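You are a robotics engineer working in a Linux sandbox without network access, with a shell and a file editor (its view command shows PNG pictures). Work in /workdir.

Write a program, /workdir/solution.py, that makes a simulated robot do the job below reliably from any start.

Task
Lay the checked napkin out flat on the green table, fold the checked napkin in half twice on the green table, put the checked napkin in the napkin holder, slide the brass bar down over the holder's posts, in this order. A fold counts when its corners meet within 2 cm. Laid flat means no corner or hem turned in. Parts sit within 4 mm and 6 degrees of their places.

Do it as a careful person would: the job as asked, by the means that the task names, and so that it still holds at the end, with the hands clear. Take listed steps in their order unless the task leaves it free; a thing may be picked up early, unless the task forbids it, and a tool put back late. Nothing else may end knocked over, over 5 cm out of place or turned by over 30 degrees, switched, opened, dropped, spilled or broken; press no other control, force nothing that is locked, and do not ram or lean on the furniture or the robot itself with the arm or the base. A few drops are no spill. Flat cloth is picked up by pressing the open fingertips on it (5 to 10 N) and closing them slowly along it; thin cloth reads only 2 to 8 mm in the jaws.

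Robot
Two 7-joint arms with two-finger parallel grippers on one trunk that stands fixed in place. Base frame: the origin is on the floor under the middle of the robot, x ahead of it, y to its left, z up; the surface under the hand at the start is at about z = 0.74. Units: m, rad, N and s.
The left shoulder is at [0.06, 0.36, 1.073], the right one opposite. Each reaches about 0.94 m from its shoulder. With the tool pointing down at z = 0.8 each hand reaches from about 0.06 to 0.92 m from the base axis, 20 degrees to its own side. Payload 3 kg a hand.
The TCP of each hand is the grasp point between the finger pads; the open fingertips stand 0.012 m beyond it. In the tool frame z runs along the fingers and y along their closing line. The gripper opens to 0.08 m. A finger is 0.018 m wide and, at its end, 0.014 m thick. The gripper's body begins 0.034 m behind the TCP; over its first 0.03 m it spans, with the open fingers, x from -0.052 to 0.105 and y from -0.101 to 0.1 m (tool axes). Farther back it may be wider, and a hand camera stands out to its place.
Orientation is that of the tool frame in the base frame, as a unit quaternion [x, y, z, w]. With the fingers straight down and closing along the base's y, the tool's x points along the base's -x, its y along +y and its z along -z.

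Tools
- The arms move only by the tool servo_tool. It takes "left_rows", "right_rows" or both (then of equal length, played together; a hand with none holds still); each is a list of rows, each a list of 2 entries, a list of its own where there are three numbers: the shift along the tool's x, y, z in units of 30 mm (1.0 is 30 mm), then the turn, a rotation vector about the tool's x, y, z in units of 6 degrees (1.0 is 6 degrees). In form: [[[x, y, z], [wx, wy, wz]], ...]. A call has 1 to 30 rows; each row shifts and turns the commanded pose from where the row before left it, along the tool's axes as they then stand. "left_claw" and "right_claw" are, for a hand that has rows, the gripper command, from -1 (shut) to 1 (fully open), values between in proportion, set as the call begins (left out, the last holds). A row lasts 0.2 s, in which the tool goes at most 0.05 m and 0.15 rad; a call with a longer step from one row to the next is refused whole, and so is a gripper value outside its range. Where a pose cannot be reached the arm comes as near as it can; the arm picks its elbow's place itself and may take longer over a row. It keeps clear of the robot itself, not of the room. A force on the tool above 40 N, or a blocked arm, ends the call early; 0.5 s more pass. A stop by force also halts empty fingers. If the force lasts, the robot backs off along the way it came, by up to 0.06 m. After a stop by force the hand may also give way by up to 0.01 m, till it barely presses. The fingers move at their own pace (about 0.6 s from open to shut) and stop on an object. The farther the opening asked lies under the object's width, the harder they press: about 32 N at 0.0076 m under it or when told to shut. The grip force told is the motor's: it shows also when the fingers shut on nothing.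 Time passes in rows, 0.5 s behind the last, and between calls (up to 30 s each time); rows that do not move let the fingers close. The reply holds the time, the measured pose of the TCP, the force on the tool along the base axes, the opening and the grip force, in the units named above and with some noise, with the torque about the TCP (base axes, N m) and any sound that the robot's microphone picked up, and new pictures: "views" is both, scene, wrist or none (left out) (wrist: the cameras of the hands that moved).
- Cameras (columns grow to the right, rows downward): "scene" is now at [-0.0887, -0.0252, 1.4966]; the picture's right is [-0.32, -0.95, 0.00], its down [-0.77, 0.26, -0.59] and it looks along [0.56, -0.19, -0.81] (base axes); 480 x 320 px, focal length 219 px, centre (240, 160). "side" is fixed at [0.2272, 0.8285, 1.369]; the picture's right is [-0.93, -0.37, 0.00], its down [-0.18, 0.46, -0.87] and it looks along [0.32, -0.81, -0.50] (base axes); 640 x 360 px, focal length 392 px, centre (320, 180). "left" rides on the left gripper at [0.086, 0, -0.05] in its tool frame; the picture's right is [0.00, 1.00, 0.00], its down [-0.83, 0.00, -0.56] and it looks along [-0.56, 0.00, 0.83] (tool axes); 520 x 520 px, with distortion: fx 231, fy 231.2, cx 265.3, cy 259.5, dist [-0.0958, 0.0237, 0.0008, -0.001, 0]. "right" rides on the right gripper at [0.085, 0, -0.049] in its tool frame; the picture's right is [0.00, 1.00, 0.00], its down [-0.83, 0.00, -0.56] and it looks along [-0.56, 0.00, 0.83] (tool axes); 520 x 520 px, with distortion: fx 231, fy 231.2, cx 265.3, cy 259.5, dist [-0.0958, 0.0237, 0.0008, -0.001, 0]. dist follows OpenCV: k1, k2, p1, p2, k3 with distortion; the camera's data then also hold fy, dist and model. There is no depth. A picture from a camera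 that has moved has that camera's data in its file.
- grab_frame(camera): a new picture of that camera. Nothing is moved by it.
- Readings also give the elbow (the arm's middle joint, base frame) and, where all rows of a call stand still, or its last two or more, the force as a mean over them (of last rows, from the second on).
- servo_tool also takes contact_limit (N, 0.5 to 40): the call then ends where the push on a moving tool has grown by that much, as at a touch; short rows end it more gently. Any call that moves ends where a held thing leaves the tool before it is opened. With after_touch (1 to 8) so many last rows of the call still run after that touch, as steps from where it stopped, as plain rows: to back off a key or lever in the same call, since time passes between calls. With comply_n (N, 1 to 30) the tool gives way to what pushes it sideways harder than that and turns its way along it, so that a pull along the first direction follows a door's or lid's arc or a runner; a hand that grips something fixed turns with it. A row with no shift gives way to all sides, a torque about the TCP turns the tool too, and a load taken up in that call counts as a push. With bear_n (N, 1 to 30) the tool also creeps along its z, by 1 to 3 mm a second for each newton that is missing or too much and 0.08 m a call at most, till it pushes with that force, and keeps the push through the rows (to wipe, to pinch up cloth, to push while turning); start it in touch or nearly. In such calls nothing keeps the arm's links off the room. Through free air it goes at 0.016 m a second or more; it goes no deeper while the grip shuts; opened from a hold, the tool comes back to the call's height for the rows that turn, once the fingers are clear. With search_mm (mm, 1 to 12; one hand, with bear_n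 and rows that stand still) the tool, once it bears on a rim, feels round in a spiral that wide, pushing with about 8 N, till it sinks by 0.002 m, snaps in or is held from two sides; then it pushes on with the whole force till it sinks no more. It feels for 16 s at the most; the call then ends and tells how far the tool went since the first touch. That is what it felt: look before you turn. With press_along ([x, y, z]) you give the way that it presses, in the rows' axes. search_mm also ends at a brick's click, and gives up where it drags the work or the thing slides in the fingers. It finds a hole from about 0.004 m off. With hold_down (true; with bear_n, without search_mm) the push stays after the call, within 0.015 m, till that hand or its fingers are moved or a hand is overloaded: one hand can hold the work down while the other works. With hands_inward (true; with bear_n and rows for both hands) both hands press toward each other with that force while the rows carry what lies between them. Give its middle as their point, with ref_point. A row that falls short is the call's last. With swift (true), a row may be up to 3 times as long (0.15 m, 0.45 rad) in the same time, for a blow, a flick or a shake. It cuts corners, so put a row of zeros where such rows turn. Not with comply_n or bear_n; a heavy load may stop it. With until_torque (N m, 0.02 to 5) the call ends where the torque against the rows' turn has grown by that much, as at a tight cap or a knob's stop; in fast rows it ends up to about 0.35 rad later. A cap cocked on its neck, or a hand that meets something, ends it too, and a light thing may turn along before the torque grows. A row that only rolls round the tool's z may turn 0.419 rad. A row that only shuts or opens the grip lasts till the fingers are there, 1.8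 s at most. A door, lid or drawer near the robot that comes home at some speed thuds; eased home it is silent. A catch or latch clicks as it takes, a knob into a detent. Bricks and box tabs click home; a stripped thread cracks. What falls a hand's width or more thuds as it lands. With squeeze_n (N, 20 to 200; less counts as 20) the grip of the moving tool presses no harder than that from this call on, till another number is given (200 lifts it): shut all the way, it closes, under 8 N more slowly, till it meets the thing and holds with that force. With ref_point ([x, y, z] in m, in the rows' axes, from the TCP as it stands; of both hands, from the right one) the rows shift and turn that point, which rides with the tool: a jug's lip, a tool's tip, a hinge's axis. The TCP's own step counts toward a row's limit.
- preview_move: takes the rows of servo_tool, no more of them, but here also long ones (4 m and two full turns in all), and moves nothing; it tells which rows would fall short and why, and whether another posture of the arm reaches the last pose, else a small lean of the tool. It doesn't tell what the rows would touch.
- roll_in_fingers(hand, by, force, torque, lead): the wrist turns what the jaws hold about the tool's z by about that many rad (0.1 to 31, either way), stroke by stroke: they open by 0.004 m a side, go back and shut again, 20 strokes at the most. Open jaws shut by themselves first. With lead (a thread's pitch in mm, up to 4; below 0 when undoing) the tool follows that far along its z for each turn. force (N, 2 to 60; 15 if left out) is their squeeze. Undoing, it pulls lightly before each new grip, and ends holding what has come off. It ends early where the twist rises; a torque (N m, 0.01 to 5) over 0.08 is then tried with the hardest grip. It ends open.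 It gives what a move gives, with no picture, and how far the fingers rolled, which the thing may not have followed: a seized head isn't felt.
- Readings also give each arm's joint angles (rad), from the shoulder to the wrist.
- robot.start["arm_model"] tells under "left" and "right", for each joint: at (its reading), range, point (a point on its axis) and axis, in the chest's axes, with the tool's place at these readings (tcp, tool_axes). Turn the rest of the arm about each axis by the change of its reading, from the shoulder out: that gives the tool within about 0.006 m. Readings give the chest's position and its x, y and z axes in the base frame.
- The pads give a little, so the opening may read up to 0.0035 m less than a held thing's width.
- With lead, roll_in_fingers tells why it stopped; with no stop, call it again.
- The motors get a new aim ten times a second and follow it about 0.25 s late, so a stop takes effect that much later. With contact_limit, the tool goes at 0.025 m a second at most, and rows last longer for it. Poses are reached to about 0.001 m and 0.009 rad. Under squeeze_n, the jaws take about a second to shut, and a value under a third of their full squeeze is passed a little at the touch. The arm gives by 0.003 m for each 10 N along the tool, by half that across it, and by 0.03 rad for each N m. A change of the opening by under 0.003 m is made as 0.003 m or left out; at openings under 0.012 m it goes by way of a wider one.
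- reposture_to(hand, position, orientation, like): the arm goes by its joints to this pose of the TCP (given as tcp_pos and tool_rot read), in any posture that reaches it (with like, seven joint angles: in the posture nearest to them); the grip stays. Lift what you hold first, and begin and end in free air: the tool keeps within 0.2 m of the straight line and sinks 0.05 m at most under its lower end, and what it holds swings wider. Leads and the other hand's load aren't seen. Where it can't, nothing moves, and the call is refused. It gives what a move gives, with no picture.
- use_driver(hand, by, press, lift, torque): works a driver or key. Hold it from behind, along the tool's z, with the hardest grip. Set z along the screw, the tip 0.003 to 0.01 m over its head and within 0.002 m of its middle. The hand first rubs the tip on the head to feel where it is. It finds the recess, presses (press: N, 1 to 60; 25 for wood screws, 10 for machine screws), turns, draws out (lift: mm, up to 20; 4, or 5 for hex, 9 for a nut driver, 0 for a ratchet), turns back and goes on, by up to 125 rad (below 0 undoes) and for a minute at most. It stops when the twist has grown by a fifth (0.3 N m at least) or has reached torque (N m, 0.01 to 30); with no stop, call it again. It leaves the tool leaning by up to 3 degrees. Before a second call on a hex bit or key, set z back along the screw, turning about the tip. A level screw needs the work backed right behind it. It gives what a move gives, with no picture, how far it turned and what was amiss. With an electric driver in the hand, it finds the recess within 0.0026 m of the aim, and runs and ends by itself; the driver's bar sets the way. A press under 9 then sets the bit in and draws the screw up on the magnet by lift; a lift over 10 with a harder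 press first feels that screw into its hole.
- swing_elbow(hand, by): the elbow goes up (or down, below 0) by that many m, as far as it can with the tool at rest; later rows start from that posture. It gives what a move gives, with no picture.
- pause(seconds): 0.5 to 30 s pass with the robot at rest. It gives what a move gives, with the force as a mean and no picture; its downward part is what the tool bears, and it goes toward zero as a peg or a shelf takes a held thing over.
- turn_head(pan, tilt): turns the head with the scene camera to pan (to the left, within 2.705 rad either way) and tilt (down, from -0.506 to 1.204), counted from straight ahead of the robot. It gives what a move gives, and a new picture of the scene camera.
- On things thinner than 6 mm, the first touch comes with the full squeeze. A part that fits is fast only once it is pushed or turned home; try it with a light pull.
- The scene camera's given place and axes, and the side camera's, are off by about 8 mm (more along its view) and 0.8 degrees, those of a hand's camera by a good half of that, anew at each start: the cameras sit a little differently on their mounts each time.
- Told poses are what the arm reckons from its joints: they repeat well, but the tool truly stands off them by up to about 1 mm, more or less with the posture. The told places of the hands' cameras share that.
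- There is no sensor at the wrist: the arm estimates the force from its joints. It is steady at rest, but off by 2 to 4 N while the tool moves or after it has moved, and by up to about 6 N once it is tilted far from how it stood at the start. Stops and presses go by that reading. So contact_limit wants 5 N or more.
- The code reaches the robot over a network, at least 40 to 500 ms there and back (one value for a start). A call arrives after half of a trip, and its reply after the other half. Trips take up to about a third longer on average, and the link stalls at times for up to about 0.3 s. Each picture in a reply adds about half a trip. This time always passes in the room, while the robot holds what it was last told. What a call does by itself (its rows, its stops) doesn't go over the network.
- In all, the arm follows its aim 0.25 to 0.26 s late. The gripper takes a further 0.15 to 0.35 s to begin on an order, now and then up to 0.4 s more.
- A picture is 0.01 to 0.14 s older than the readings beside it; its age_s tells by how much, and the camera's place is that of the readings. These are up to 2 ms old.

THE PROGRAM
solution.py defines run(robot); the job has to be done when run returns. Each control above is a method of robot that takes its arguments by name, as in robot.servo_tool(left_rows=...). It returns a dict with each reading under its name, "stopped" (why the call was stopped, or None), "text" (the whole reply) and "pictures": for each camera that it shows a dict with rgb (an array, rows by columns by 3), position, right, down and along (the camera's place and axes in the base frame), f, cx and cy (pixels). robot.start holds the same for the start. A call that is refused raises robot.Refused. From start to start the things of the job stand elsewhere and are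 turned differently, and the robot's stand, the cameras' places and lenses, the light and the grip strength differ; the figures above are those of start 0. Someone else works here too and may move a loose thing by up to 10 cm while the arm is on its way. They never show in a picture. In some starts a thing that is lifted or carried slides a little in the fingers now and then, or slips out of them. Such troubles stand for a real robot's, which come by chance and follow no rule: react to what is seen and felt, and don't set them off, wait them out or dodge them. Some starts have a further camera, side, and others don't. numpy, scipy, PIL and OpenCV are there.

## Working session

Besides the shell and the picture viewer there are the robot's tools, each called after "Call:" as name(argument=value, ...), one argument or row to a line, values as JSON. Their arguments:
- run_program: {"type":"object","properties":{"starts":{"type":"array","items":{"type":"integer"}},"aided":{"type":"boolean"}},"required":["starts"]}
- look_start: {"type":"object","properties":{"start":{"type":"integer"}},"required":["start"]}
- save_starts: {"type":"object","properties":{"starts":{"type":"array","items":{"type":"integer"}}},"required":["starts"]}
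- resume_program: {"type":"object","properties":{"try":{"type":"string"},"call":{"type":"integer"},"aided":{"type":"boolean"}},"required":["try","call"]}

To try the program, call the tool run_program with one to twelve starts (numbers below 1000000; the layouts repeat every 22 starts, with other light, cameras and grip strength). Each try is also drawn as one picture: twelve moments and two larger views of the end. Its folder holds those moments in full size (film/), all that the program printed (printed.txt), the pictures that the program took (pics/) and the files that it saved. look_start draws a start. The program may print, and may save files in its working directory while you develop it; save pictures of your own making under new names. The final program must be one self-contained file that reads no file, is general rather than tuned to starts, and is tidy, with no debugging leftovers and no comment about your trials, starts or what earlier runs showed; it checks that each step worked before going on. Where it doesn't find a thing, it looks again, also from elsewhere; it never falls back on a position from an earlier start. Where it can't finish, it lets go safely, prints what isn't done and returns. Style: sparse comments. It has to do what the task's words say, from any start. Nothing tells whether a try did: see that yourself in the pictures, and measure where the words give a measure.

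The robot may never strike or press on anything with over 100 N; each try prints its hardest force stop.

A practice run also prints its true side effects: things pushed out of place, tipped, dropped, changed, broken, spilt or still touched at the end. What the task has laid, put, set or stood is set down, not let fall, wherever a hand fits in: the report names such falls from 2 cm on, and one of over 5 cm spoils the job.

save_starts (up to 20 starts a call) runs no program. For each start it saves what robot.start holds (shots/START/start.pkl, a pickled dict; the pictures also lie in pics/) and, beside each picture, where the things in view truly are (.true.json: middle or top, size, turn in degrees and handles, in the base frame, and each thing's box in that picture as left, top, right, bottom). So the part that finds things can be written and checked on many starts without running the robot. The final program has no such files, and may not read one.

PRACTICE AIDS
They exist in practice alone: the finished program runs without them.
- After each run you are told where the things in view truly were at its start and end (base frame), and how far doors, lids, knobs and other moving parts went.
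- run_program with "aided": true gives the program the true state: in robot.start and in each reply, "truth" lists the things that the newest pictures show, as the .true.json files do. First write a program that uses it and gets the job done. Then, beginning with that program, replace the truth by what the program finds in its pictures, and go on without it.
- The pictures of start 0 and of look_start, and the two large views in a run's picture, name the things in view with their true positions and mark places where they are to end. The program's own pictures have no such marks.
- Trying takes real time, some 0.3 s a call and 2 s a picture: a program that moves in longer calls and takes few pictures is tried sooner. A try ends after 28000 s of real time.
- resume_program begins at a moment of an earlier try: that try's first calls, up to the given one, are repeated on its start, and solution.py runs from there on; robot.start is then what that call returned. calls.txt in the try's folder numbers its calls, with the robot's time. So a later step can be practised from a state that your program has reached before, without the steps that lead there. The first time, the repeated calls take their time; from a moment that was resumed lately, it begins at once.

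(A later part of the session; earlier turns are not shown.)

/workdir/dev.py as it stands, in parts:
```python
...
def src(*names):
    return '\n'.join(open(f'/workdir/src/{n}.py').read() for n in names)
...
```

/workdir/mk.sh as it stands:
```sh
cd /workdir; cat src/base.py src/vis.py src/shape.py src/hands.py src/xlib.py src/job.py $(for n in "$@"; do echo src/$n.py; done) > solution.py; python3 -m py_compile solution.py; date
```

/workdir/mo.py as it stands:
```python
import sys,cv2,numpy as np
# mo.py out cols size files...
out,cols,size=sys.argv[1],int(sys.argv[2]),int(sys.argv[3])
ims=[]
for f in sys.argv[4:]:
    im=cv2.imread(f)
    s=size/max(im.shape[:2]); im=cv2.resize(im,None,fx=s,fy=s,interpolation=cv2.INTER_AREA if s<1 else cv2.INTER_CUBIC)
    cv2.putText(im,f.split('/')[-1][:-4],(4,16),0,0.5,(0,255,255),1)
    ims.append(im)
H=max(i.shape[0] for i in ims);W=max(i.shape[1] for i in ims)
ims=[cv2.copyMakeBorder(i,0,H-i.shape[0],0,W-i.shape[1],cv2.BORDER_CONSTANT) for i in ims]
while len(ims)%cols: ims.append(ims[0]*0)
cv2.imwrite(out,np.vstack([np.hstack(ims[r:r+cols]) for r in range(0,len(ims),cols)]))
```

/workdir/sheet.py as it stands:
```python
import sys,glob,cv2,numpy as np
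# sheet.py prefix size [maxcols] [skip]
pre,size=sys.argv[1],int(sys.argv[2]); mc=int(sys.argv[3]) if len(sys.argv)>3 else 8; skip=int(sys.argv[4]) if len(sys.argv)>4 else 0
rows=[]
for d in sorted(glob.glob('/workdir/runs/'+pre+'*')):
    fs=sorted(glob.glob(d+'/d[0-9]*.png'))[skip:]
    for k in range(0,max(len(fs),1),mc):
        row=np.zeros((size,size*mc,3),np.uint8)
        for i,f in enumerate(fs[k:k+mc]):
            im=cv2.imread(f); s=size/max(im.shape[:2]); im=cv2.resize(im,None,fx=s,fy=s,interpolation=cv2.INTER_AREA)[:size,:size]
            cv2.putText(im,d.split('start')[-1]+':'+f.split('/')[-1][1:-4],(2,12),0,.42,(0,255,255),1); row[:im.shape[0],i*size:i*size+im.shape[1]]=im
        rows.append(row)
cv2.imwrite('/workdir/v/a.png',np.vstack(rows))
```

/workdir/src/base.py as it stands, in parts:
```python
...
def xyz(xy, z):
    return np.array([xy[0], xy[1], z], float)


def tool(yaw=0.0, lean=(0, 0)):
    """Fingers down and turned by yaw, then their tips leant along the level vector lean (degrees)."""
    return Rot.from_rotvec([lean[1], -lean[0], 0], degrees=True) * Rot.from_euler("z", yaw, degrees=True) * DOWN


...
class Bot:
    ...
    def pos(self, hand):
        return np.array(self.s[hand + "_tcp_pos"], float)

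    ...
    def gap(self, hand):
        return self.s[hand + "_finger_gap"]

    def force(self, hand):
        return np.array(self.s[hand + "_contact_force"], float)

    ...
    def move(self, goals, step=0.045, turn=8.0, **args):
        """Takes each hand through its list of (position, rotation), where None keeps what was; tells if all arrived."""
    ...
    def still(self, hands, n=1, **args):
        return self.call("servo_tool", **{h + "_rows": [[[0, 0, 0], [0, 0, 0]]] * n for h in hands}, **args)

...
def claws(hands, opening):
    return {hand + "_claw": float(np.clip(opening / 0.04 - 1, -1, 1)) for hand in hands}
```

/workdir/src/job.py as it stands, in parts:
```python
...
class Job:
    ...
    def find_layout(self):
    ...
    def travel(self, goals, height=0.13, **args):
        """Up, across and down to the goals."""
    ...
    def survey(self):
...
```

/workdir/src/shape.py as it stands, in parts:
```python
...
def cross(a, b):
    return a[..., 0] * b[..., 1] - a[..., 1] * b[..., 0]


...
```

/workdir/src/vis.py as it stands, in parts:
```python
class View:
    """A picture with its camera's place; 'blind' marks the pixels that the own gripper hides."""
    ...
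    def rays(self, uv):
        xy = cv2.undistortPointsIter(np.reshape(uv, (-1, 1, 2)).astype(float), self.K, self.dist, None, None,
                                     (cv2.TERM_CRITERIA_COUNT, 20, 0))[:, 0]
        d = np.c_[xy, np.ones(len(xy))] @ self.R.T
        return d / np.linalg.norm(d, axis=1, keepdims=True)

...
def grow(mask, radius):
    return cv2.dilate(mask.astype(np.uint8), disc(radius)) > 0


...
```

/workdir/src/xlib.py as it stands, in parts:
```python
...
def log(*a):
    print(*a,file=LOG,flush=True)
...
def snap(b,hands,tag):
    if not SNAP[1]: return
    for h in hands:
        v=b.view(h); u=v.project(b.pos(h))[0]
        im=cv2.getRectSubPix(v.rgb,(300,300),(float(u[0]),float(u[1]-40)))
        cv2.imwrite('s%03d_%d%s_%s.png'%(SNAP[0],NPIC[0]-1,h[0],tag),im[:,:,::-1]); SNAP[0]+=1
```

```bash
cd /workdir; python3 sheet.py 008 250 6; for d in runs/008*; do echo $d; grep -E "^(TRAIL|SPREAD|FETCH|REPOS|lift|   !!)" $d/log.txt | sed -e 's/Fz[-0-9.]* //g' -e 's/array//g' -e 's/\([0-9]\.[0-9][0-9][0-9]\)[0-9]*/\1/g' | cut -c1-190; done
```

```text
runs/008_start14
TRAIL [ 0.514 -0.571]
lift t40 | l [0.462 0.04  1.01 ] g0.079 0.0 q3,7=0.5,-2.7 | r [ 0.504 -0.606  0.772] g0.001 44.3 q3,7=0.2,-3.0
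REPOSTURE right True
SPREAD {'cost': 0.737, 'left': (([ 0.392, -0.376]), -16.469), 'right': (([ 0.443, -0.648]), 7.778), 'span': 0.326, 'full': False, 'off': 30.425, 'body': 1.0}
lift t78 | l [ 0.392 -0.376  0.772] g0.0 34.3 q3,7=0.5,-2.9 | r [ 0.443 -0.647  0.771] g0.002 5.7 q3,7=-0.1,-2.4
REPOSTURE left True
SPREAD {'cost': 0.657, 'left': (([ 0.391, -0.384]), -15.538), 'right': (([ 0.452, -0.655]), 9.921), 'span': 0.329, 'full': False, 'off': 29.971, 'body': 1.0}
lift t108 | l [ 0.39  -0.383  0.771] g0.0 33.8 q3,7=0.4,-3.0 | r [ 0.451 -0.655  0.771] g0.002 8.9 q3,7=-0.1,-2.5
SPREAD {'cost': 0.700, 'left': (([ 0.389, -0.391]), -14.714), 'right': (([ 0.462, -0.67 ]), 11.952), 'span': 0.340, 'full': False, 'off': 30.847, 'body': 1.0}
lift t136 | l [ 0.388 -0.389  0.772] g0.0 0.0 q3,7=0.4,-3.0 | r [ 0.461 -0.67   0.771] g0.001 44.0 q3,7=-0.1,-2.5
SPREAD {'cost': 1.184, 'left': (([ 0.376, -0.404]), -104.437), 'right': (([ 0.52 , -0.537]), -130.194), 'span': 0.250, 'full': False, 'off': 14.192, 'body': -1.0}
lift t166 | l [ 0.374 -0.404  0.772] g0.0 34.5 q3,7=-0.1,-1.6 | r [ 0.52  -0.538  0.771] g0.002 8.5 q3,7=0.0,-2.8
runs/008_start18
TRAIL [ 0.405 -0.643]
lift t41 | l [0.412 0.04  1.009] g0.08 0.0 q3,7=-0.0,-2.6 | r [ 0.427 -0.671  0.77 ] g0.001 41.6 q3,7=-0.2,1.4
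REPOSTURE right True
SPREAD {'cost': 0.629, 'left': (([ 0.338, -0.364]), -114.210), 'right': (([ 0.471, -0.604]), -147.599), 'span': 0.329, 'full': False, 'off': 31.385, 'body': -1.0}
lift t78 | l [ 0.337 -0.363  0.769] g0.002 6.5 q3,7=0.1,-2.3 | r [ 0.471 -0.603  0.77 ] g0.001 4.8 q3,7=-0.1,-2.8
TRAIL [ 0.403 -0.452]
   !! 52 servo_tool 106.6 stopped in row 3 (right hand): the force on the tool passed its limit at 40 N (the readings are from after the stop); the commanded pose is now the measured one
   !! 54 servo_tool 109.2 stopped in row 1 (right hand): the force on the tool passed its limit at 40 N (the readings are from after the stop); the commanded pose is now the measured one
lift t111 | l [0.412 0.04  1.01 ] g0.08 0.0 q3,7=0.4,-2.6 | r [ 0.44  -0.44   0.773] g0.0 31.0 q3,7=-0.1,0.9
SPREAD {'cost': -0.004, 'left': (([ 0.576, -0.24 ]), -146.744), 'right': (([ 0.623, -0.511]), -169.217), 'span': 0.326, 'full': False, 'off': 5.882, 'body': -1.0}
lift t134 | l [ 0.576 -0.24   0.769] g0.001 42.4 q3,7=0.4,-3.0 | r [ 0.624 -0.51   0.772] g0.001 42.2 q3,7=-0.0,-2.0
TRAIL [ 0.45 -0.52]
lift t172 | l [0.412 0.041 1.008] g0.08 0.1 q3,7=0.5,-2.7 | r [ 0.481 -0.5    0.771] g0.000 0.0 q3,7=-0.2,0.4
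runs/008_start2
TRAIL [ 0.492 -0.623]
lift t44 | l [0.412 0.04  1.01 ] g0.080 0.2 q3,7=0.3,-2.6 | r [ 0.487 -0.659  0.772] g0.003 7.3 q3,7=0.2,-3.0
REPOSTURE right True
TRAIL [ 0.428 -0.481]
   !! 35 servo_tool 77.9 stopped in row 3 (right hand): the held thing left the tool; the commanded pose is now the measured one
lift t78 | l [0.412 0.04  1.01 ] g0.080 0.0 q3,7=0.3,-2.6 | r [ 0.412 -0.513  0.773] g0.0 33.3 q3,7=-0.1,-3.3
TRAIL [ 0.519 -0.73 ]
lift t102 | l [0.412 0.04  1.01 ] g0.080 0.2 q3,7=0.3,-2.6 | r [ 0.49  -0.709  0.772] g0.002 6.7 q3,7=-0.1,-1.7
TRAIL [ 0.493 -0.486]
lift t131 | l [0.412 0.04  1.01 ] g0.080 0.1 q3,7=0.3,-2.6 | r [ 0.47  -0.513  0.772] g0.001 43.3 q3,7=0.1,-2.7
REPOSTURE right True
TRAIL [ 0.424 -0.37 ]
   !! 78 servo_tool 166.2 stopped in row 1 (right hand): the force on the tool passed its limit at 40 N (the readings are from after the stop); the commanded pose is now the measured one
lift t168 | l [0.412 0.04  1.01 ] g0.080 0.0 q3,7=0.3,-2.6 | r [ 0.421 -0.406  0.773] g0.000 0.1 q3,7=-0.1,-3.3
runs/008_start3
TRAIL [ 0.48  -0.659]
lift t42 | l [0.412 0.04  1.01 ] g0.08 0.0 q3,7=0.1,-2.6 | r [ 0.491 -0.693  0.771] g0.002 25.7 q3,7=-0.3,1.3
REPOSTURE right True
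TRAIL [ 0.463 -0.373]
   !! 34 servo_tool 75.9 stopped in row 1 (right hand): the force on the tool passed its limit at 40 N (the readings are from after the stop); the commanded pose is now the measured one
lift t77 | l [0.412 0.04  1.01 ] g0.08 0.0 q3,7=0.1,-2.6 | r [ 0.451 -0.407  0.773] g0.002 3.5 q3,7=-0.0,-3.0
TRAIL [ 0.395 -0.377]
   !! 49 servo_tool 104.5 stopped in row 1 (right hand): the force on the tool passed its limit at 40 N (the readings are from after the stop); the commanded pose is now the measured one
lift t106 | l [0.412 0.04  1.01 ] g0.08 0.0 q3,7=0.1,-2.6 | r [ 0.403 -0.412  0.773] g0.002 7.3 q3,7=0.1,-3.0
REPOSTURE right True
TRAIL [ 0.271 -0.536]
   !! 65 servo_tool 135.8 stopped in row 1 (right hand): the force on the tool passed its limit at 40 N (the readings are from after the stop); the commanded pose is now the measured one
lift t137 | l [0.412 0.04  1.01 ] g0.08 0.1 q3,7=0.1,-2.6 | r [ 0.307 -0.54   0.773] g0.000 0.1 q3,7=-0.0,1.1
TRAIL [ 0.275 -0.538]
   !! 78 servo_tool 153.3 stopped in row 1 (right hand): the force on the tool passed its limit at 40 N (the readings are from after the stop); the commanded pose is now the measured one
lift t155 | l [0.412 0.04  1.01 ] g0.08 0.2 q3,7=0.1,-2.6 | r [ 0.311 -0.543  0.773] g0.0 17.8 q3,7=0.0,1.0
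runs/008_start5
TRAIL [ 0.431 -0.689]
lift t40 | l [ 0.412 -0.01   1.009] g0.079 0.1 q3,7=0.1,-2.5 | r [ 0.439 -0.724  0.77 ] g0.002 4.6 q3,7=-0.7,1.0
REPOSTURE right True
TRAIL [ 0.432 -0.76 ]
lift t67 | l [ 0.412 -0.01   1.009] g0.079 0.1 q3,7=0.1,-2.5 | r [ 0.457 -0.734  0.771] g0.002 34.1 q3,7=-0.1,-0.1
TRAIL [ 0.365 -0.442]
   !! 47 servo_tool 92.1 stopped in row 3 (right hand): the force on the tool passed its limit at 40 N (the readings are from after the stop); the commanded pose is now the measured one
   !! 49 servo_tool 93.3 stopped in row 1 (right hand): the force on the tool passed its limit at 40 N (the readings are from after the stop); the commanded pose is now the measured one
lift t95 | l [ 0.412 -0.01   1.009] g0.079 0.0 q3,7=0.1,-2.5 | r [ 0.378 -0.477  0.773] g0.0 0.0 q3,7=-0.1,-3.4
TRAIL [ 0.366 -0.45 ]
   !! 62 servo_tool 114.1 stopped in row 1 (right hand): the force on the tool passed its limit at 40 N (the readings are from after the stop); the commanded pose is now the measured one
lift t115 | l [ 0.412 -0.01   1.009] g0.079 0.1 q3,7=0.1,-2.5 | r [ 0.375 -0.484  0.773] g0.002 6.4 q3,7=-0.0,-3.3
REPOSTURE right True
TRAIL [ 0.512 -0.779]
lift t147 | l [ 0.412 -0.01   1.009] g0.079 0.0 q3,7=0.1,-2.5 | r [ 0.484 -0.756  0.77 ] g0.002 8.0 q3,7=-0.0,-1.7
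runs/008_start9
   !! 12 servo_tool 25.4 right hand out of reach, approached as far as the arm can: row 5 (row 5: the arm is stretched; short by 0.014 m and 0.14 rad)
REPOSTURE right False
TRAIL [ 0.709 -0.735]
lift t42 | l [ 0.412 -0.01   1.011] g0.079 0.1 q3,7=0.3,-2.5 | r [ 0.7   -0.769  0.771] g0.004 7.8 q3,7=0.3,-3.0
REPOSTURE right True
TRAIL [ 0.543 -0.493]
lift t73 | l [ 0.412 -0.01   1.011] g0.079 0.0 q3,7=0.3,-2.5 | r [ 0.51  -0.505  0.771] g0.001 28.2 q3,7=0.0,-2.2
SPREAD {'cost': 1.324, 'left': (([ 0.365, -0.408]), -7.600), 'right': (([ 0.455, -0.677]), 15.805), 'span': 0.333, 'full': False, 'off': 32.643, 'body': 1.0}
lift t104 | l [ 0.365 -0.406  0.772] g0.002 27.7 q3,7=0.3,-3.0 | r [ 0.456 -0.677  0.77 ] g0.002 5.7 q3,7=0.2,-2.3
   !! 62 servo_tool 121.2 left hand out of reach, approached as far as the arm can: row 1 (row 1: the arm would meet the other arm; short by 0.031 m and 0.0 rad)
REPOSTURE left False
REPOSTURE right True
TRAIL [ 0.562 -0.435]
lift t143 | l [ 0.412 -0.01   1.01 ] g0.079 0.0 q3,7=0.1,-2.5 | r [ 0.53  -0.453  0.769] g0.002 28.0 q3,7=0.0,-2.3
TRAIL [ 0.586 -0.493]
lift t174 | l [ 0.412 -0.01   1.01 ] g0.079 0.1 q3,7=0.1,-2.5 | r [ 0.554 -0.512  0.77 ] g0.002 4.2 q3,7=0.2,-2.1
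REPOSTURE right True
```

View /workdir/v/a.png

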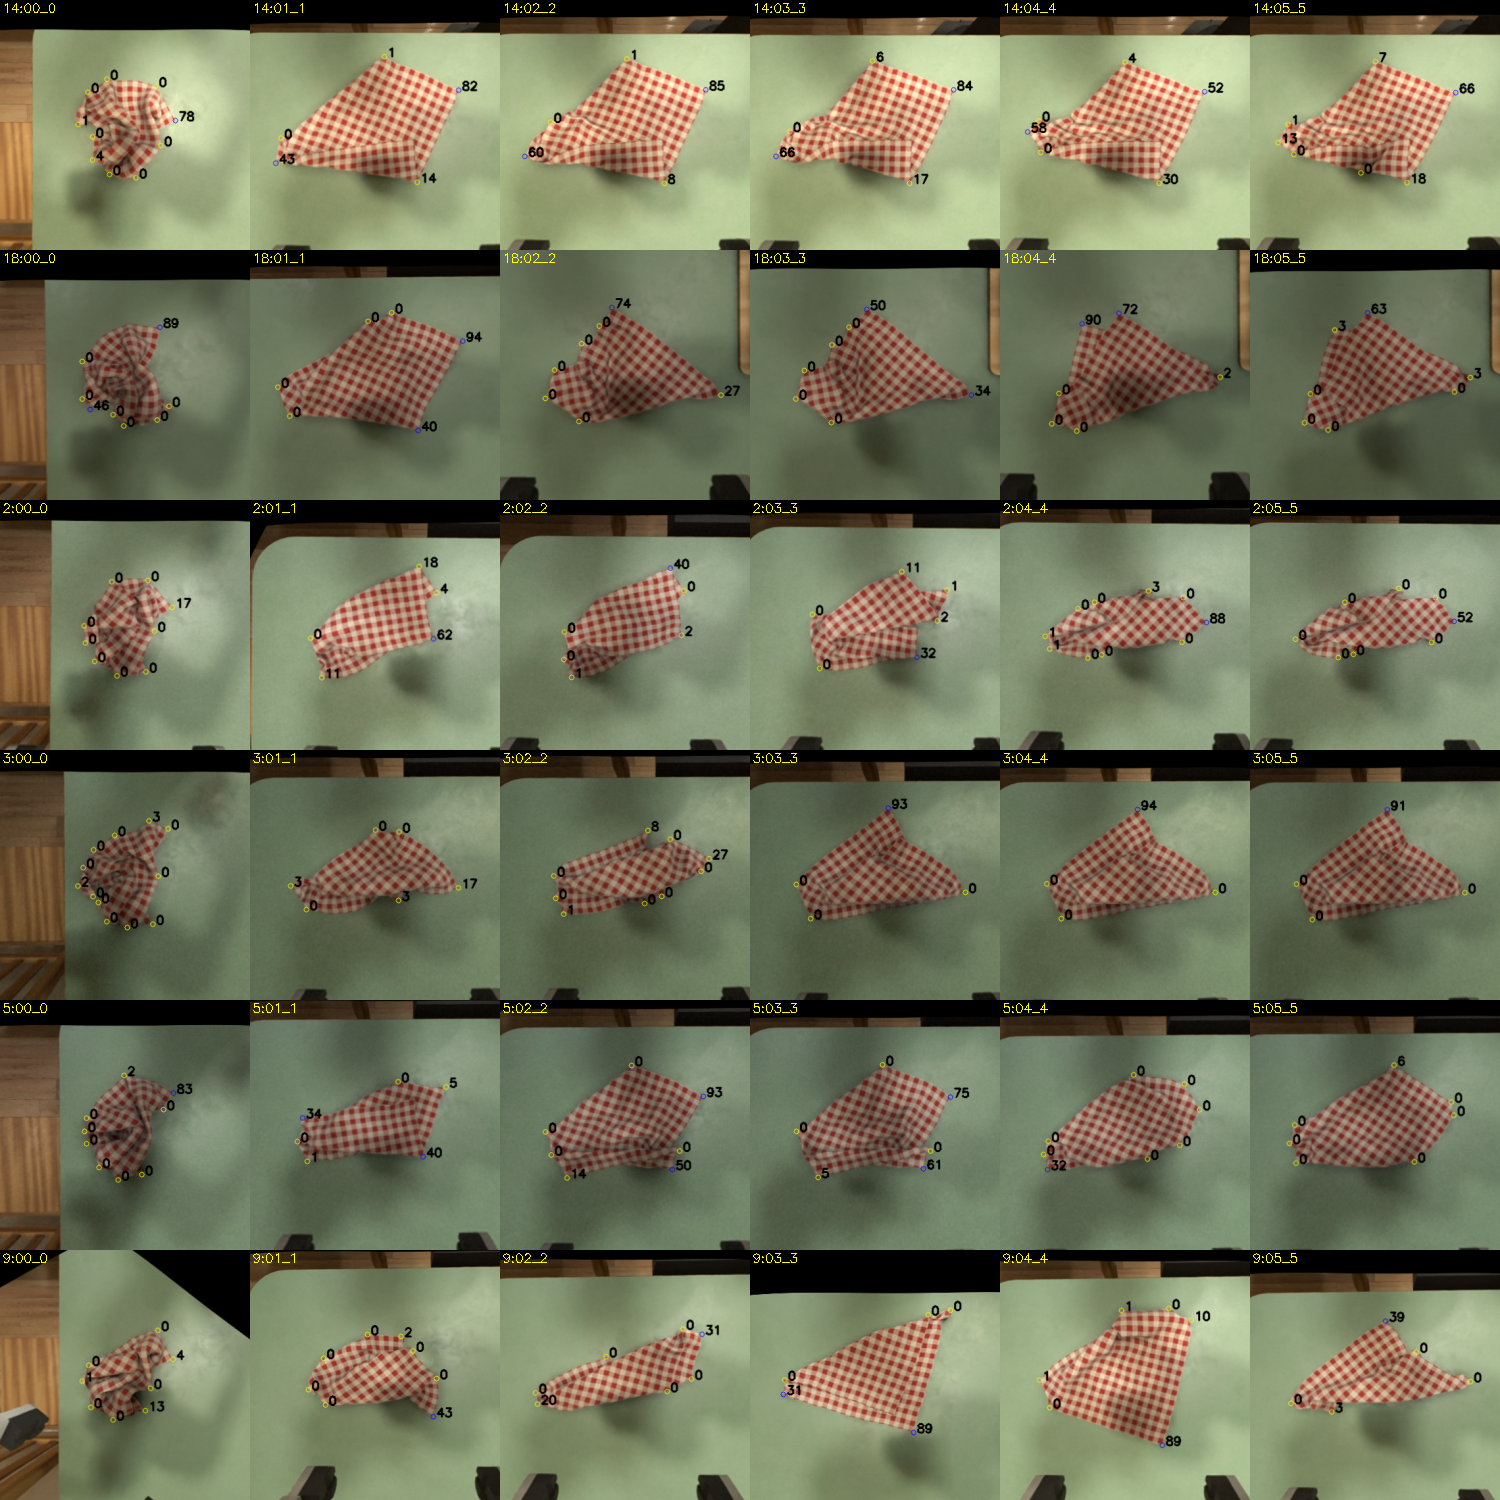

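```bash
cd /workdir; ls runs/008_start14/s0*.png | head -30 | tr '\n' ' '; python3 mo.py v/a.png 5 300 runs/008_start14/s00[0-3]*.png runs/008_start14/s*_[123]l_bear.png runs/008_start14/s*_[12]l_lift.png runs/008_start14/s*_4l_bear.png runs/008_start5/s*_[23]r_{bear,lift}.png runs/008_start3/s*_[34]r_{bear,lift}.png runs/008_start18/s*_4r_{bear,lift}.png; grep -B1 -A3 "!! 4[79]" runs/008_start5/log.txt | cut -c1-250; sed -n 46,52p runs/008_start5/calls.txt | cut -c1-250
```

```text
runs/008_start14/s000_0r_bear.png runs/008_start14/s001_0r_lift.png runs/008_start14/s002_0r_down.png runs/008_start14/s003_0r_free.png runs/008_start14/s004_1l_bear.png runs/008_start14/s005_1r_bear.png runs/008_start14/s006_1l_lift.png runs/008_start14/s007_1r_lift.png runs/008_start14/s008_1l_down.png runs/008_start14/s009_1r_down.png runs/008_start14/s010_1l_free.png runs/008_start14/s011_1r_free.png runs/008_start14/s012_2l_bear.png runs/008_start14/s013_2r_bear.png runs/008_start14/s014_2l_lift.png runs/008_start14/s015_2r_lift.png runs/008_start14/s016_2l_down.png runs/008_start14/s017_2r_down.png runs/008_start14/s018_2l_free.png runs/008_start14/s019_2r_free.png runs/008_start14/s020_3l_bear.png runs/008_start14/s021_3r_bear.png runs/008_start14/s022_3l_lift.png runs/008_start14/s023_3r_lift.png runs/008_start14/s024_3l_down.png runs/008_start14/s025_3r_down.png runs/008_start14/s026_3l_free.png runs/008_start14/s027_3r_free.png runs/008_start14/s028_4l_bear.png runs/008_start14/s029_4r_bear.png TRAIL [ 0.365 -0.442]
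   !! 47 servo_tool 92.1 stopped in row 3 (right hand): the force on the tool passed its limit at 40 N (the readings are from after the stop); the commanded pose is now the measured one
bear t92 | l [ 0.412 -0.01   1.009] Fz0.2 g0.0799 0.1 q3,7=0.1,-2.5 | r [ 0.377 -0.476  0.753] Fz-1.0 g0.0399 0.1 q3,7=0.0,-3.5
   !! 49 servo_tool 93.3 stopped in row 1 (right hand): the force on the tool passed its limit at 40 N (the readings are from after the stop); the commanded pose is now the measured one
shut t93 | l [ 0.412 -0.01   1.009] Fz1.0 g0.0799 0.1 q3,7=0.1,-2.5 | r [ 0.378 -0.476  0.754] Fz-1.0 g0.0164 0.0 q3,7=0.0,-3.5
lift t95 | l [ 0.412 -0.01   1.009] Fz0.4 g0.0799 0.0 q3,7=0.1,-2.5 | r [ 0.378 -0.477  0.773] Fz-1.1 g0.0 0.0 q3,7=-0.1,-3.4
     K call 57 real 220 [[0.397, -0.675, 0.741], [0.361, -0.442, 0.744], [0.482, -0.494, 0.764], [0.49, -0.717, 0.741]] 0.52 top 0.772 
46 90.3 s servo_tool
47 92.1 s servo_tool
48 92.2 s grab_frame
49 93.3 s servo_tool
50 94.6 s servo_tool
51 94.7 s grab_frame
52 94.8 s grab_frame
```

View /workdir/v/a.png

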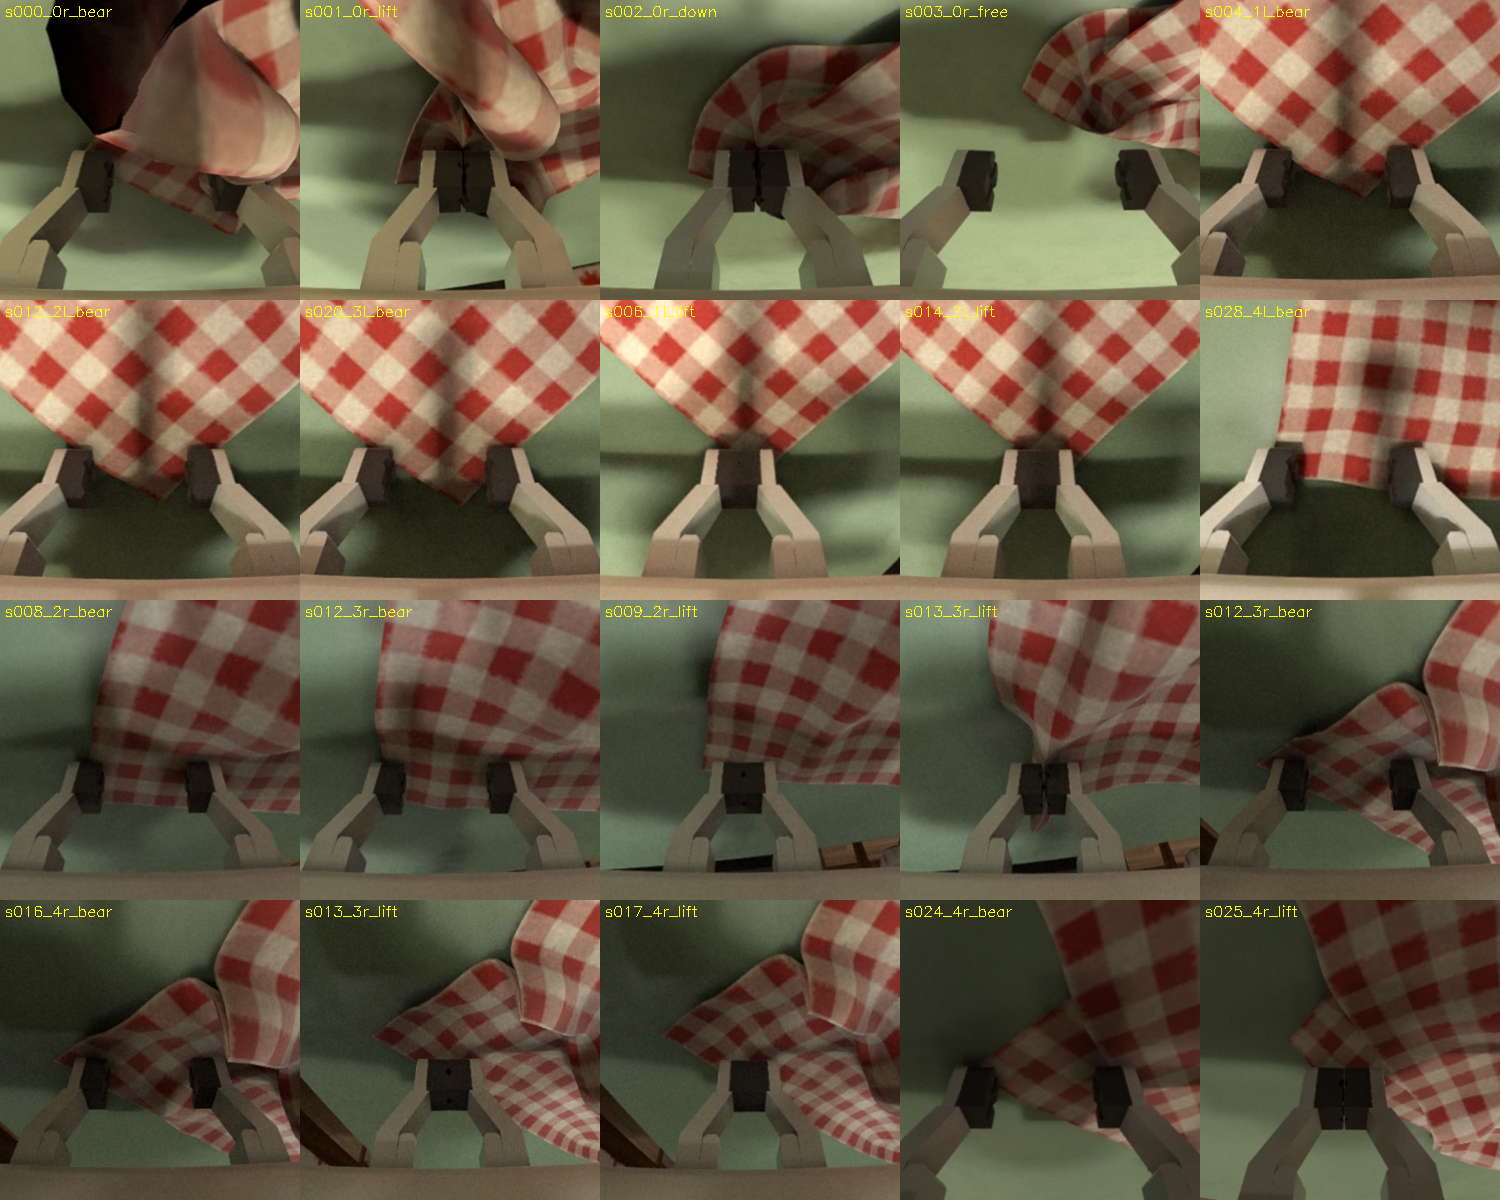

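```bash
cd /workdir; grep "K call" runs/008_start14/log.txt | cut -c1-140 | head -2;  grep "K call" runs/008_start18/log.txt | cut -c1-140 | head -2
cat > src/e7.py <<'E'
def setup(robot):
    j=Job(robot); j.find_layout(); return j,j.bot
def run(robot):
    j,b=setup(robot); H=['right']
    sh=j.survey()
    d=sh.depth*(sh.grid.xy[...,1]>-0.5); c=sh.grid.xy.reshape(-1,2)[d.argmax()]; c[1]+=0.03
    log('at',c)
    rot=tool(40)
    j.travel({'right':(xyz(c,.78),rot)},**claws(H,.04))
    for mode,z,op,sq in [('pos',.7515,.04,40),('pos',.7515,.04,200),('pos',.753,.04,200),('pos',.750,.04,200),('pos',.7515,.025,200),('pos',.7515,.015,200),('pos',.7515,.06,200),
                         ('bear',.756,.04,200),('bear',.754,.04,40),('pos',.754,.04,200),('pos',.7515,.04,20)]:
        log('--',mode,z,op,sq)
        b.move({'right':(xyz(c,.765),rot)},squeeze_n=200,**claws(H,op))
        b.still(H,2); f0=b.force('right')[2]
        b.move({'right':(xyz(c,z),rot)},step=.004)
        k={}
        if mode=='bear': k=dict(bear_n=7); b.still(H,3,**k)
        def s(t): log('  ',t,'t%.1f'%b.s['t'],'z%.4f'%b.pos('right')[2],'F',b.force('right'),'f0',f0,'gap',b.gap('right'),b.s['right_grip_force'])
        s('press')
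        b.still(H,1,squeeze_n=sq,**k,**claws(H,0)); s('shut')
        b.move({'right':(xyz(c,.79),rot)},step=.01); s('lift'); snap(b,H,'lift')
        b.move({'right':(xyz(c,.757),rot)},step=.01)
        b.still(H,1,squeeze_n=200,**claws(H,op+.005))
        b.move({'right':(xyz(c,.78),rot)},step=.01); snap(b,H,'free')
E
sh mk.sh e7
```

```text
     K call 13 real 27 [[0.648, -0.698, 0.741], [0.555, -0.765, 0.742], [0.533, -0.778, 0.76], [0.522, -0.577, 0.741]] 0.29 top 0.815 
     K call 29 real 120 [[0.433, -0.497, 0.741], [0.376, -0.353, 0.743], [0.486, -0.455, 0.749], [0.533, -0.762, 0.742]] 0.61 top 0.769 
     K call 13 real 27 [[0.604, -0.633, 0.741], [0.605, -0.749, 0.742], [0.565, -0.757, 0.748], [0.413, -0.642, 0.741]] 0.27 top 0.814 
     K call 29 real 103 [[0.326, -0.547, 0.741], [0.341, -0.334, 0.754], [0.44, -0.464, 0.74], [0.459, -0.71, 0.741]] 0.58 top 0.771 
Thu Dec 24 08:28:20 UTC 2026
```

Call:
resume_program(
  try="008_start14",
  call=29,
  aided=true,
)

```text
start 14: the program ran to its end; ended at 236 s after 115 calls; force stops 5, the hardest at 40 N; side effects: none; picture: runs/009_start14/film.png
truly, at the start (base frame, m): checked napkin middle [0.552, -0.694, 0.764], its own corners [[0.648, -0.698, 0.741], [0.555, -0.765, 0.742], [0.533, -0.778, 0.76], [0.522, -0.577, 0.741]], 29% lying open; green table top [0.646, -0.3, 0.74], turned -90.0 degrees; napkin holder top [0.492, -0.02, 0.756], turned -90.0 degrees; brass bar middle [0.322, 0.056, 0.757], turned -104.0 degrees; napkin holder middle [0.492, -0.02, 0.784], turned -90.0 degrees; slim maple board middle [0.455, -0.02, 0.745], turned -90.0 degrees
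truly, at the end (base frame, m): checked napkin middle [0.436, -0.52, 0.749], its own corners [[0.414, -0.475, 0.741], [0.406, -0.439, 0.741], [0.455, -0.389, 0.743], [0.542, -0.69, 0.744]], 44% lying open; green table top [0.646, -0.3, 0.74], turned -90.0 degrees; napkin holder top [0.492, -0.02, 0.756], turned -90.0 degrees; brass bar middle [0.322, 0.056, 0.757], turned -104.0 degrees; napkin holder middle [0.492, -0.02, 0.784], turned -90.0 degrees; slim maple board middle [0.455, -0.02, 0.745], turned -90.0 degrees
```

```bash
cd /workdir; sed -e 's/(the readings.*//' runs/009*/log.txt | cut -c1-130;  python3 mo.py v/a.png 8 190 runs/009*/s0*.png
```

```text
     K call 2 real 117 [[0.433, -0.497, 0.741], [0.376, -0.353, 0.743], [0.486, -0.455, 0.749], [0.533, -0.762, 0.742]] 0.61 top 0
at [ 0.427 -0.469]
-- pos 0.7515 0.04 40
   !! 6 servo_tool 72.2 stopped in row 4 (right hand): the force on the tool passed its limit at 40 N 
   press t72.2 z0.7538 F [ 0.  -0.9  4.2] f0 0.0 gap 0.0399 0.0
   shut t77.9 z0.7540 F [ 0.7 -0.5  0.8] f0 0.0 gap 0.0003 0.1
   lift t79.5 z0.7893 F [-0.8 -2.  -0.6] f0 0.0 gap 0.0 0.1
-- pos 0.7515 0.04 200
   press t88.6 z0.7540 F [-0.1 -1.3  1.2] f0 0.4 gap 0.0396 0.0
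   shut t94.8 z0.7540 F [-0.8 -2.4  1. ] f0 0.4 gap 0.002 13.2
   lift t96.4 z0.7891 F [-1.1 -0.1 -1.4] f0 0.4 gap 0.002 12.8
-- pos 0.753 0.04 200
   press t106.0 z0.7538 F [-6.   0.1 20.3] f0 0.1 gap 0.0399 0.6
   shut t111.7 z0.7540 F [ 0.1 -2.8  5.8] f0 0.1 gap 0.002 11.3
   lift t113.3 z0.7888 F [ 0.3 -0.6 -0.3] f0 0.1 gap 0.002 11.4
-- pos 0.75 0.04 200
   !! 36 servo_tool 122.9 stopped in row 4 (right hand): the force on the tool passed its limit at 40 N 
   press t122.9 z0.7537 F [-1.4 -0.5  0.9] f0 0.6 gap 0.0396 0.3
   shut t124.5 z0.7537 F [-1.1 -0.8  0.8] f0 0.6 gap 0.002 43.3
   lift t126.0 z0.7894 F [-0.7 -1.2 -1.8] f0 0.6 gap 0.002 43.9
-- pos 0.7515 0.025 200
   press t135.1 z0.7539 F [ 0.2 -0.2  1.4] f0 0.8 gap 0.0251 0.3
   !! 47 servo_tool 137.4 stopped in row 1 (right hand): the force on the tool passed its limit at 40 N 
   shut t137.4 z0.7538 F [-2.2 -0.5  6.2] f0 0.8 gap 0.002 43.9
   lift t138.9 z0.7901 F [-0.4 -0.4 -0.1] f0 0.8 gap 0.002 44.6
-- pos 0.7515 0.015 200
   press t148.1 z0.7537 F [-7.6  0.9 18.7] f0 1.2 gap 0.0152 0.5
   shut t150.0 z0.7539 F [-1.3 -1.2  2.1] f0 1.2 gap 0.0023 43.6
   lift t151.5 z0.7890 F [-1.  -1.3 -0.3] f0 1.2 gap 0.0023 43.7
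-- pos 0.7515 0.06 200
   press t160.8 z0.7540 F [ 0.3 -1.2  1.5] f0 0.5 gap 0.0601 0.0
   shut t167.0 z0.7542 F [-0.9 -0.8  0.2] f0 0.5 gap 0.0026 8.2
   lift t168.8 z0.7892 F [-0.9  0.  -1.7] f0 0.5 gap 0.0026 8.1
-- bear 0.756 0.04 200
   press t179.4 z0.7541 F [-0.8  0.1  8.1] f0 1.6 gap 0.0403 0.2
   shut t185.2 z0.7538 F [-7.3  1.2 26.1] f0 1.6 gap 0.0026 7.1
   lift t186.7 z0.7879 F [-0.9  0.3 -0.5] f0 1.6 gap 0.0026 6.5
-- bear 0.754 0.04 40
   press t197.5 z0.7540 F [-1.5  0.4  7.2] f0 0.6 gap 0.0396 0.0
   !! 89 servo_tool 198.4 stopped in row 1 (right hand): the force on the tool passed its limit at 40 N 
   shut t198.4 z0.7555 F [-0.2 -1.4 -0.7] f0 0.6 gap 0.0195 0.1
   lift t200.0 z0.7884 F [ 0.3 -0.9 -1.7] f0 0.6 gap 0.0026 15.8
-- pos 0.754 0.04 200
   press t209.4 z0.7545 F [-0.3 -2.3  2.3] f0 1.3 gap 0.0396 0.0
   shut t215.2 z0.7544 F [-0.1 -1.5  2.3] f0 1.3 gap 0.0026 17.3
   lift t216.7 z0.7896 F [-1.3 -0.1  0.8] f0 1.3 gap 0.0026 16.4
-- pos 0.7515 0.04 20
   press t226.7 z0.7547 F [-1.6 -0.7  1.6] f0 -0.3 gap 0.0396 0.0
   !! 109 servo_tool 228.3 stopped in row 1 (right hand): the force on the tool passed its limit at 40 N 
   shut t228.3 z0.7546 F [-2.2 -0.9  1.6] f0 -0.3 gap 0.0162 0.1
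   lift t230.3 z0.7894 F [-0.6 -0.9 -1. ] f0 -0.3 gap 0.0023 22.5
```

View /workdir/v/a.png

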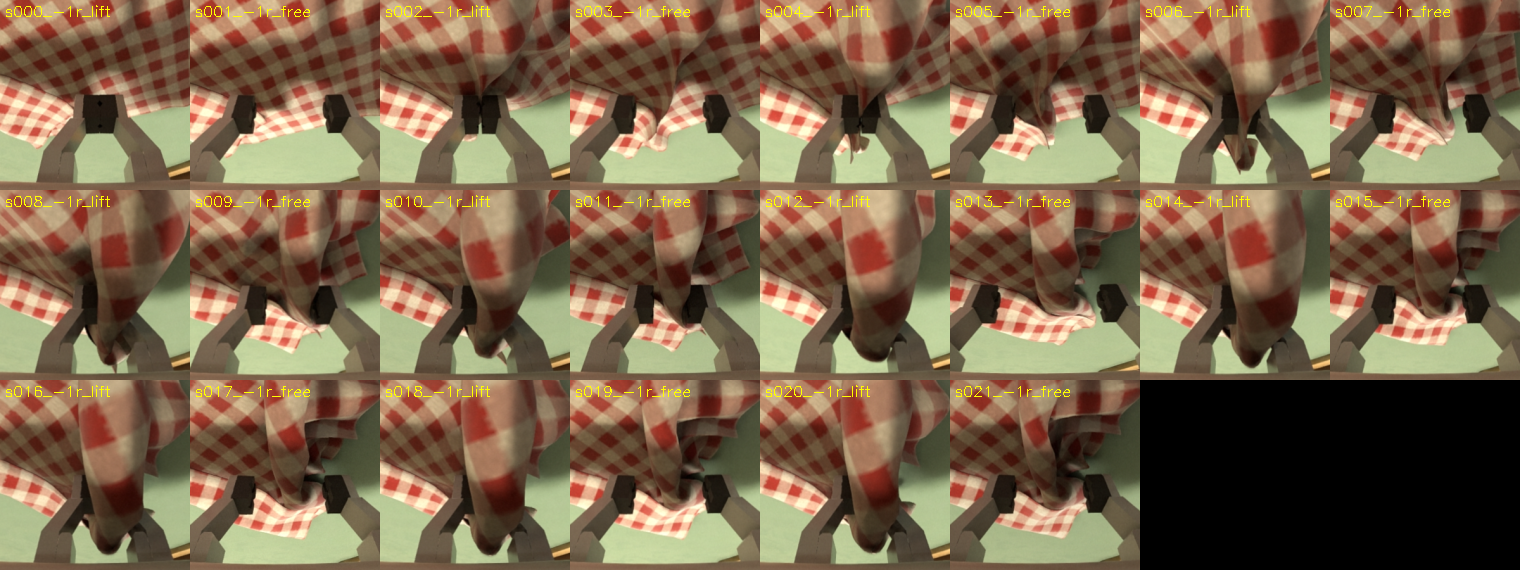

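```bash
cd /workdir; cat > src/cal.py <<'E'


def calibrate(views):
    """The hand camera's true mount (turn, shift in its own axes), from what these views of a still scene share."""
    sift, features = cv2.SIFT_create(contrastThreshold=0.012), []
    for view in views:
        grey = cv2.cvtColor(view.rgb, cv2.COLOR_RGB2GRAY)
        points, marks = sift.detectAndCompute(grey, (~grow(view.blind, 14)).astype(np.uint8))
        if len(points) > 8:
            features.append((view, view.rays([k.pt for k in points]), np.sqrt(marks / marks.sum(1, keepdims=True))))
    shared = []
    for i, (a, rays_a, marks_a) in enumerate(features):
        for b, rays_b, marks_b in features[:i]:
            alike = marks_a @ marks_b.T
            alike[ray_gap(a.p, rays_a[:, None], b.p, rays_b[None])[0] > 0.03] = 0
            best, second = np.sort(alike, 1)[:, [-1, -2]].T
            partner = alike.argmax(1)
            for k in np.flatnonzero((best > 0.86) & (1 - best < 0.7 * (1 - second)) & (alike.argmax(0)[partner] == np.arange(len(best)))):
                shared.append((a.p, a.R, rays_a[k] @ a.R, b.p, b.R, rays_b[partner[k]] @ b.R))
    if len(shared) < 30:
        return np.zeros(6)
    pa, Ra, da, pb, Rb, db = map(np.array, zip(*shared))

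    def misfit(mount):
        turn = Rot.from_rotvec(mount[:3])
        miss, reach, side = ray_gap(pa + Ra @ mount[3:], np.einsum("nij,nj->ni", Ra, turn.apply(da)),
                                    pb + Rb @ mount[3:], np.einsum("nij,nj->ni", Rb, turn.apply(db)))
        return np.r_[side / reach / 0.003, mount[:3] / 0.008, mount[3:] / 0.005]

    mount = np.zeros(6)
    for scale in (6, 2, 1):
        fit = optimize.least_squares(misfit, mount, loss="cauchy", f_scale=scale, x_scale=0.005)
        mount = fit.x
    DBG.append((len(shared), (abs(fit.fun) < 1.5).sum(), np.sqrt(np.diag(np.linalg.inv(fit.jac.T @ fit.jac)))))
    return mount


def ray_gap(p, a, q, b):
    """How far two rays miss each other, how far out that is, and the miss with its sign."""
    normal = np.cross(a, b)
    size = np.maximum((normal ** 2).sum(-1), 1e-6)
    side = ((q - p) * normal).sum(-1) / np.sqrt(size)
    s, t = ((np.cross(q - p, d) * normal).sum(-1) / size for d in (b, a))
    return np.where((s > 0.1) & (t > 0.1), abs(side), 1.0), np.clip((s + t) / 2, 0.15, 3), side
E
cat > t5.py <<'E'
from dev import *
exec(src('base','vis','cal')); DBG=[]
import time
for d in sorted(glob.glob('runs/008*')):
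    L=pickle.load(open(d+'/cal.pkl','rb')); vs=[]
    for x in L:
        v=View.__new__(View); v.__dict__=x; vs.append(v)
    t=time.time(); m=calibrate(vs); print(d,m*1000,DBG[-1][:2],DBG[-1][2]*1000,'%.1f'%(time.time()-t))
    for k in (1,3): print('     ',calibrate(vs[:k]+vs[k+1:])*1000)
E
python3 t5.py
```

```text
runs/008_start14 [-3.8059  6.0033 -1.0662 -4.5954  8.0479 -4.0404] (981, np.int64(757)) [ 0.6233  0.6237  0.6935  0.1775  3.4995 10.8916] 0.8
      [-2.1632  3.3831  3.2848 -4.164   7.9723 -1.6663]
      [-3.6864  5.5773  0.0928 -4.6563  6.5935  0.4163]
runs/008_start18 [-5.1272 -3.7124  4.4378  2.8345  0.3416 -0.6124] (1038, np.int64(842)) [0.4976 0.6162 0.7173 0.1794 1.574  4.7165] 0.6
      [-4.9827 -4.8783  5.1173  3.1408  0.1373  0.2942]
      [-4.865  -3.7492  4.2605  2.8527  0.4849 -0.854 ]
runs/008_start2 [-4.1119  5.5021 -8.7482  2.9623 -1.4863  0.7688] (888, np.int64(662)) [0.6454 0.6975 0.8259 0.2101 1.6082 4.7725] 0.7
      [ 2.2777  9.2484  0.9045  0.6872  1.594  -0.5498]
      [ 2.9849  9.2996  5.0774  0.7182  1.3607 -0.191 ]
runs/008_start3 [  1.6569   4.0419   5.2117  -1.247  -22.7218  43.8742] (878, np.int64(647)) [ 0.313   0.4353  1.354   0.0717  3.8927 11.8956] 0.7
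      [  6.3502   0.9999  12.5484  -0.8936 -29.8489  71.7429]
      [ 3.3485  1.0739 14.8465 -1.3587 -7.2855 -0.9843]
runs/008_start5 [-4.2788  2.3413  5.0459  2.2787 -8.454  -0.213 ] (797, np.int64(596)) [0.7095 0.7675 1.1024 0.2241 1.6603 4.9399] 0.7
      [-0.7084 -3.0668 13.4497  3.5029 -7.02   -0.2153]
      [-4.147   1.9751  4.2857  2.2795 -8.3999 -0.462 ]
runs/008_start9 [  4.9042 -10.8585  -6.985   -0.8805   0.6556  -0.8287] (623, np.int64(491)) [0.5563 0.9446 0.9385 0.2817 1.5512 4.7482] 0.4
      [  5.4178 -15.7091  -3.9922   0.5197   0.793   -0.6883]
      [  4.6408 -11.1647  -7.6244  -0.8085   0.1705   0.3327]
```

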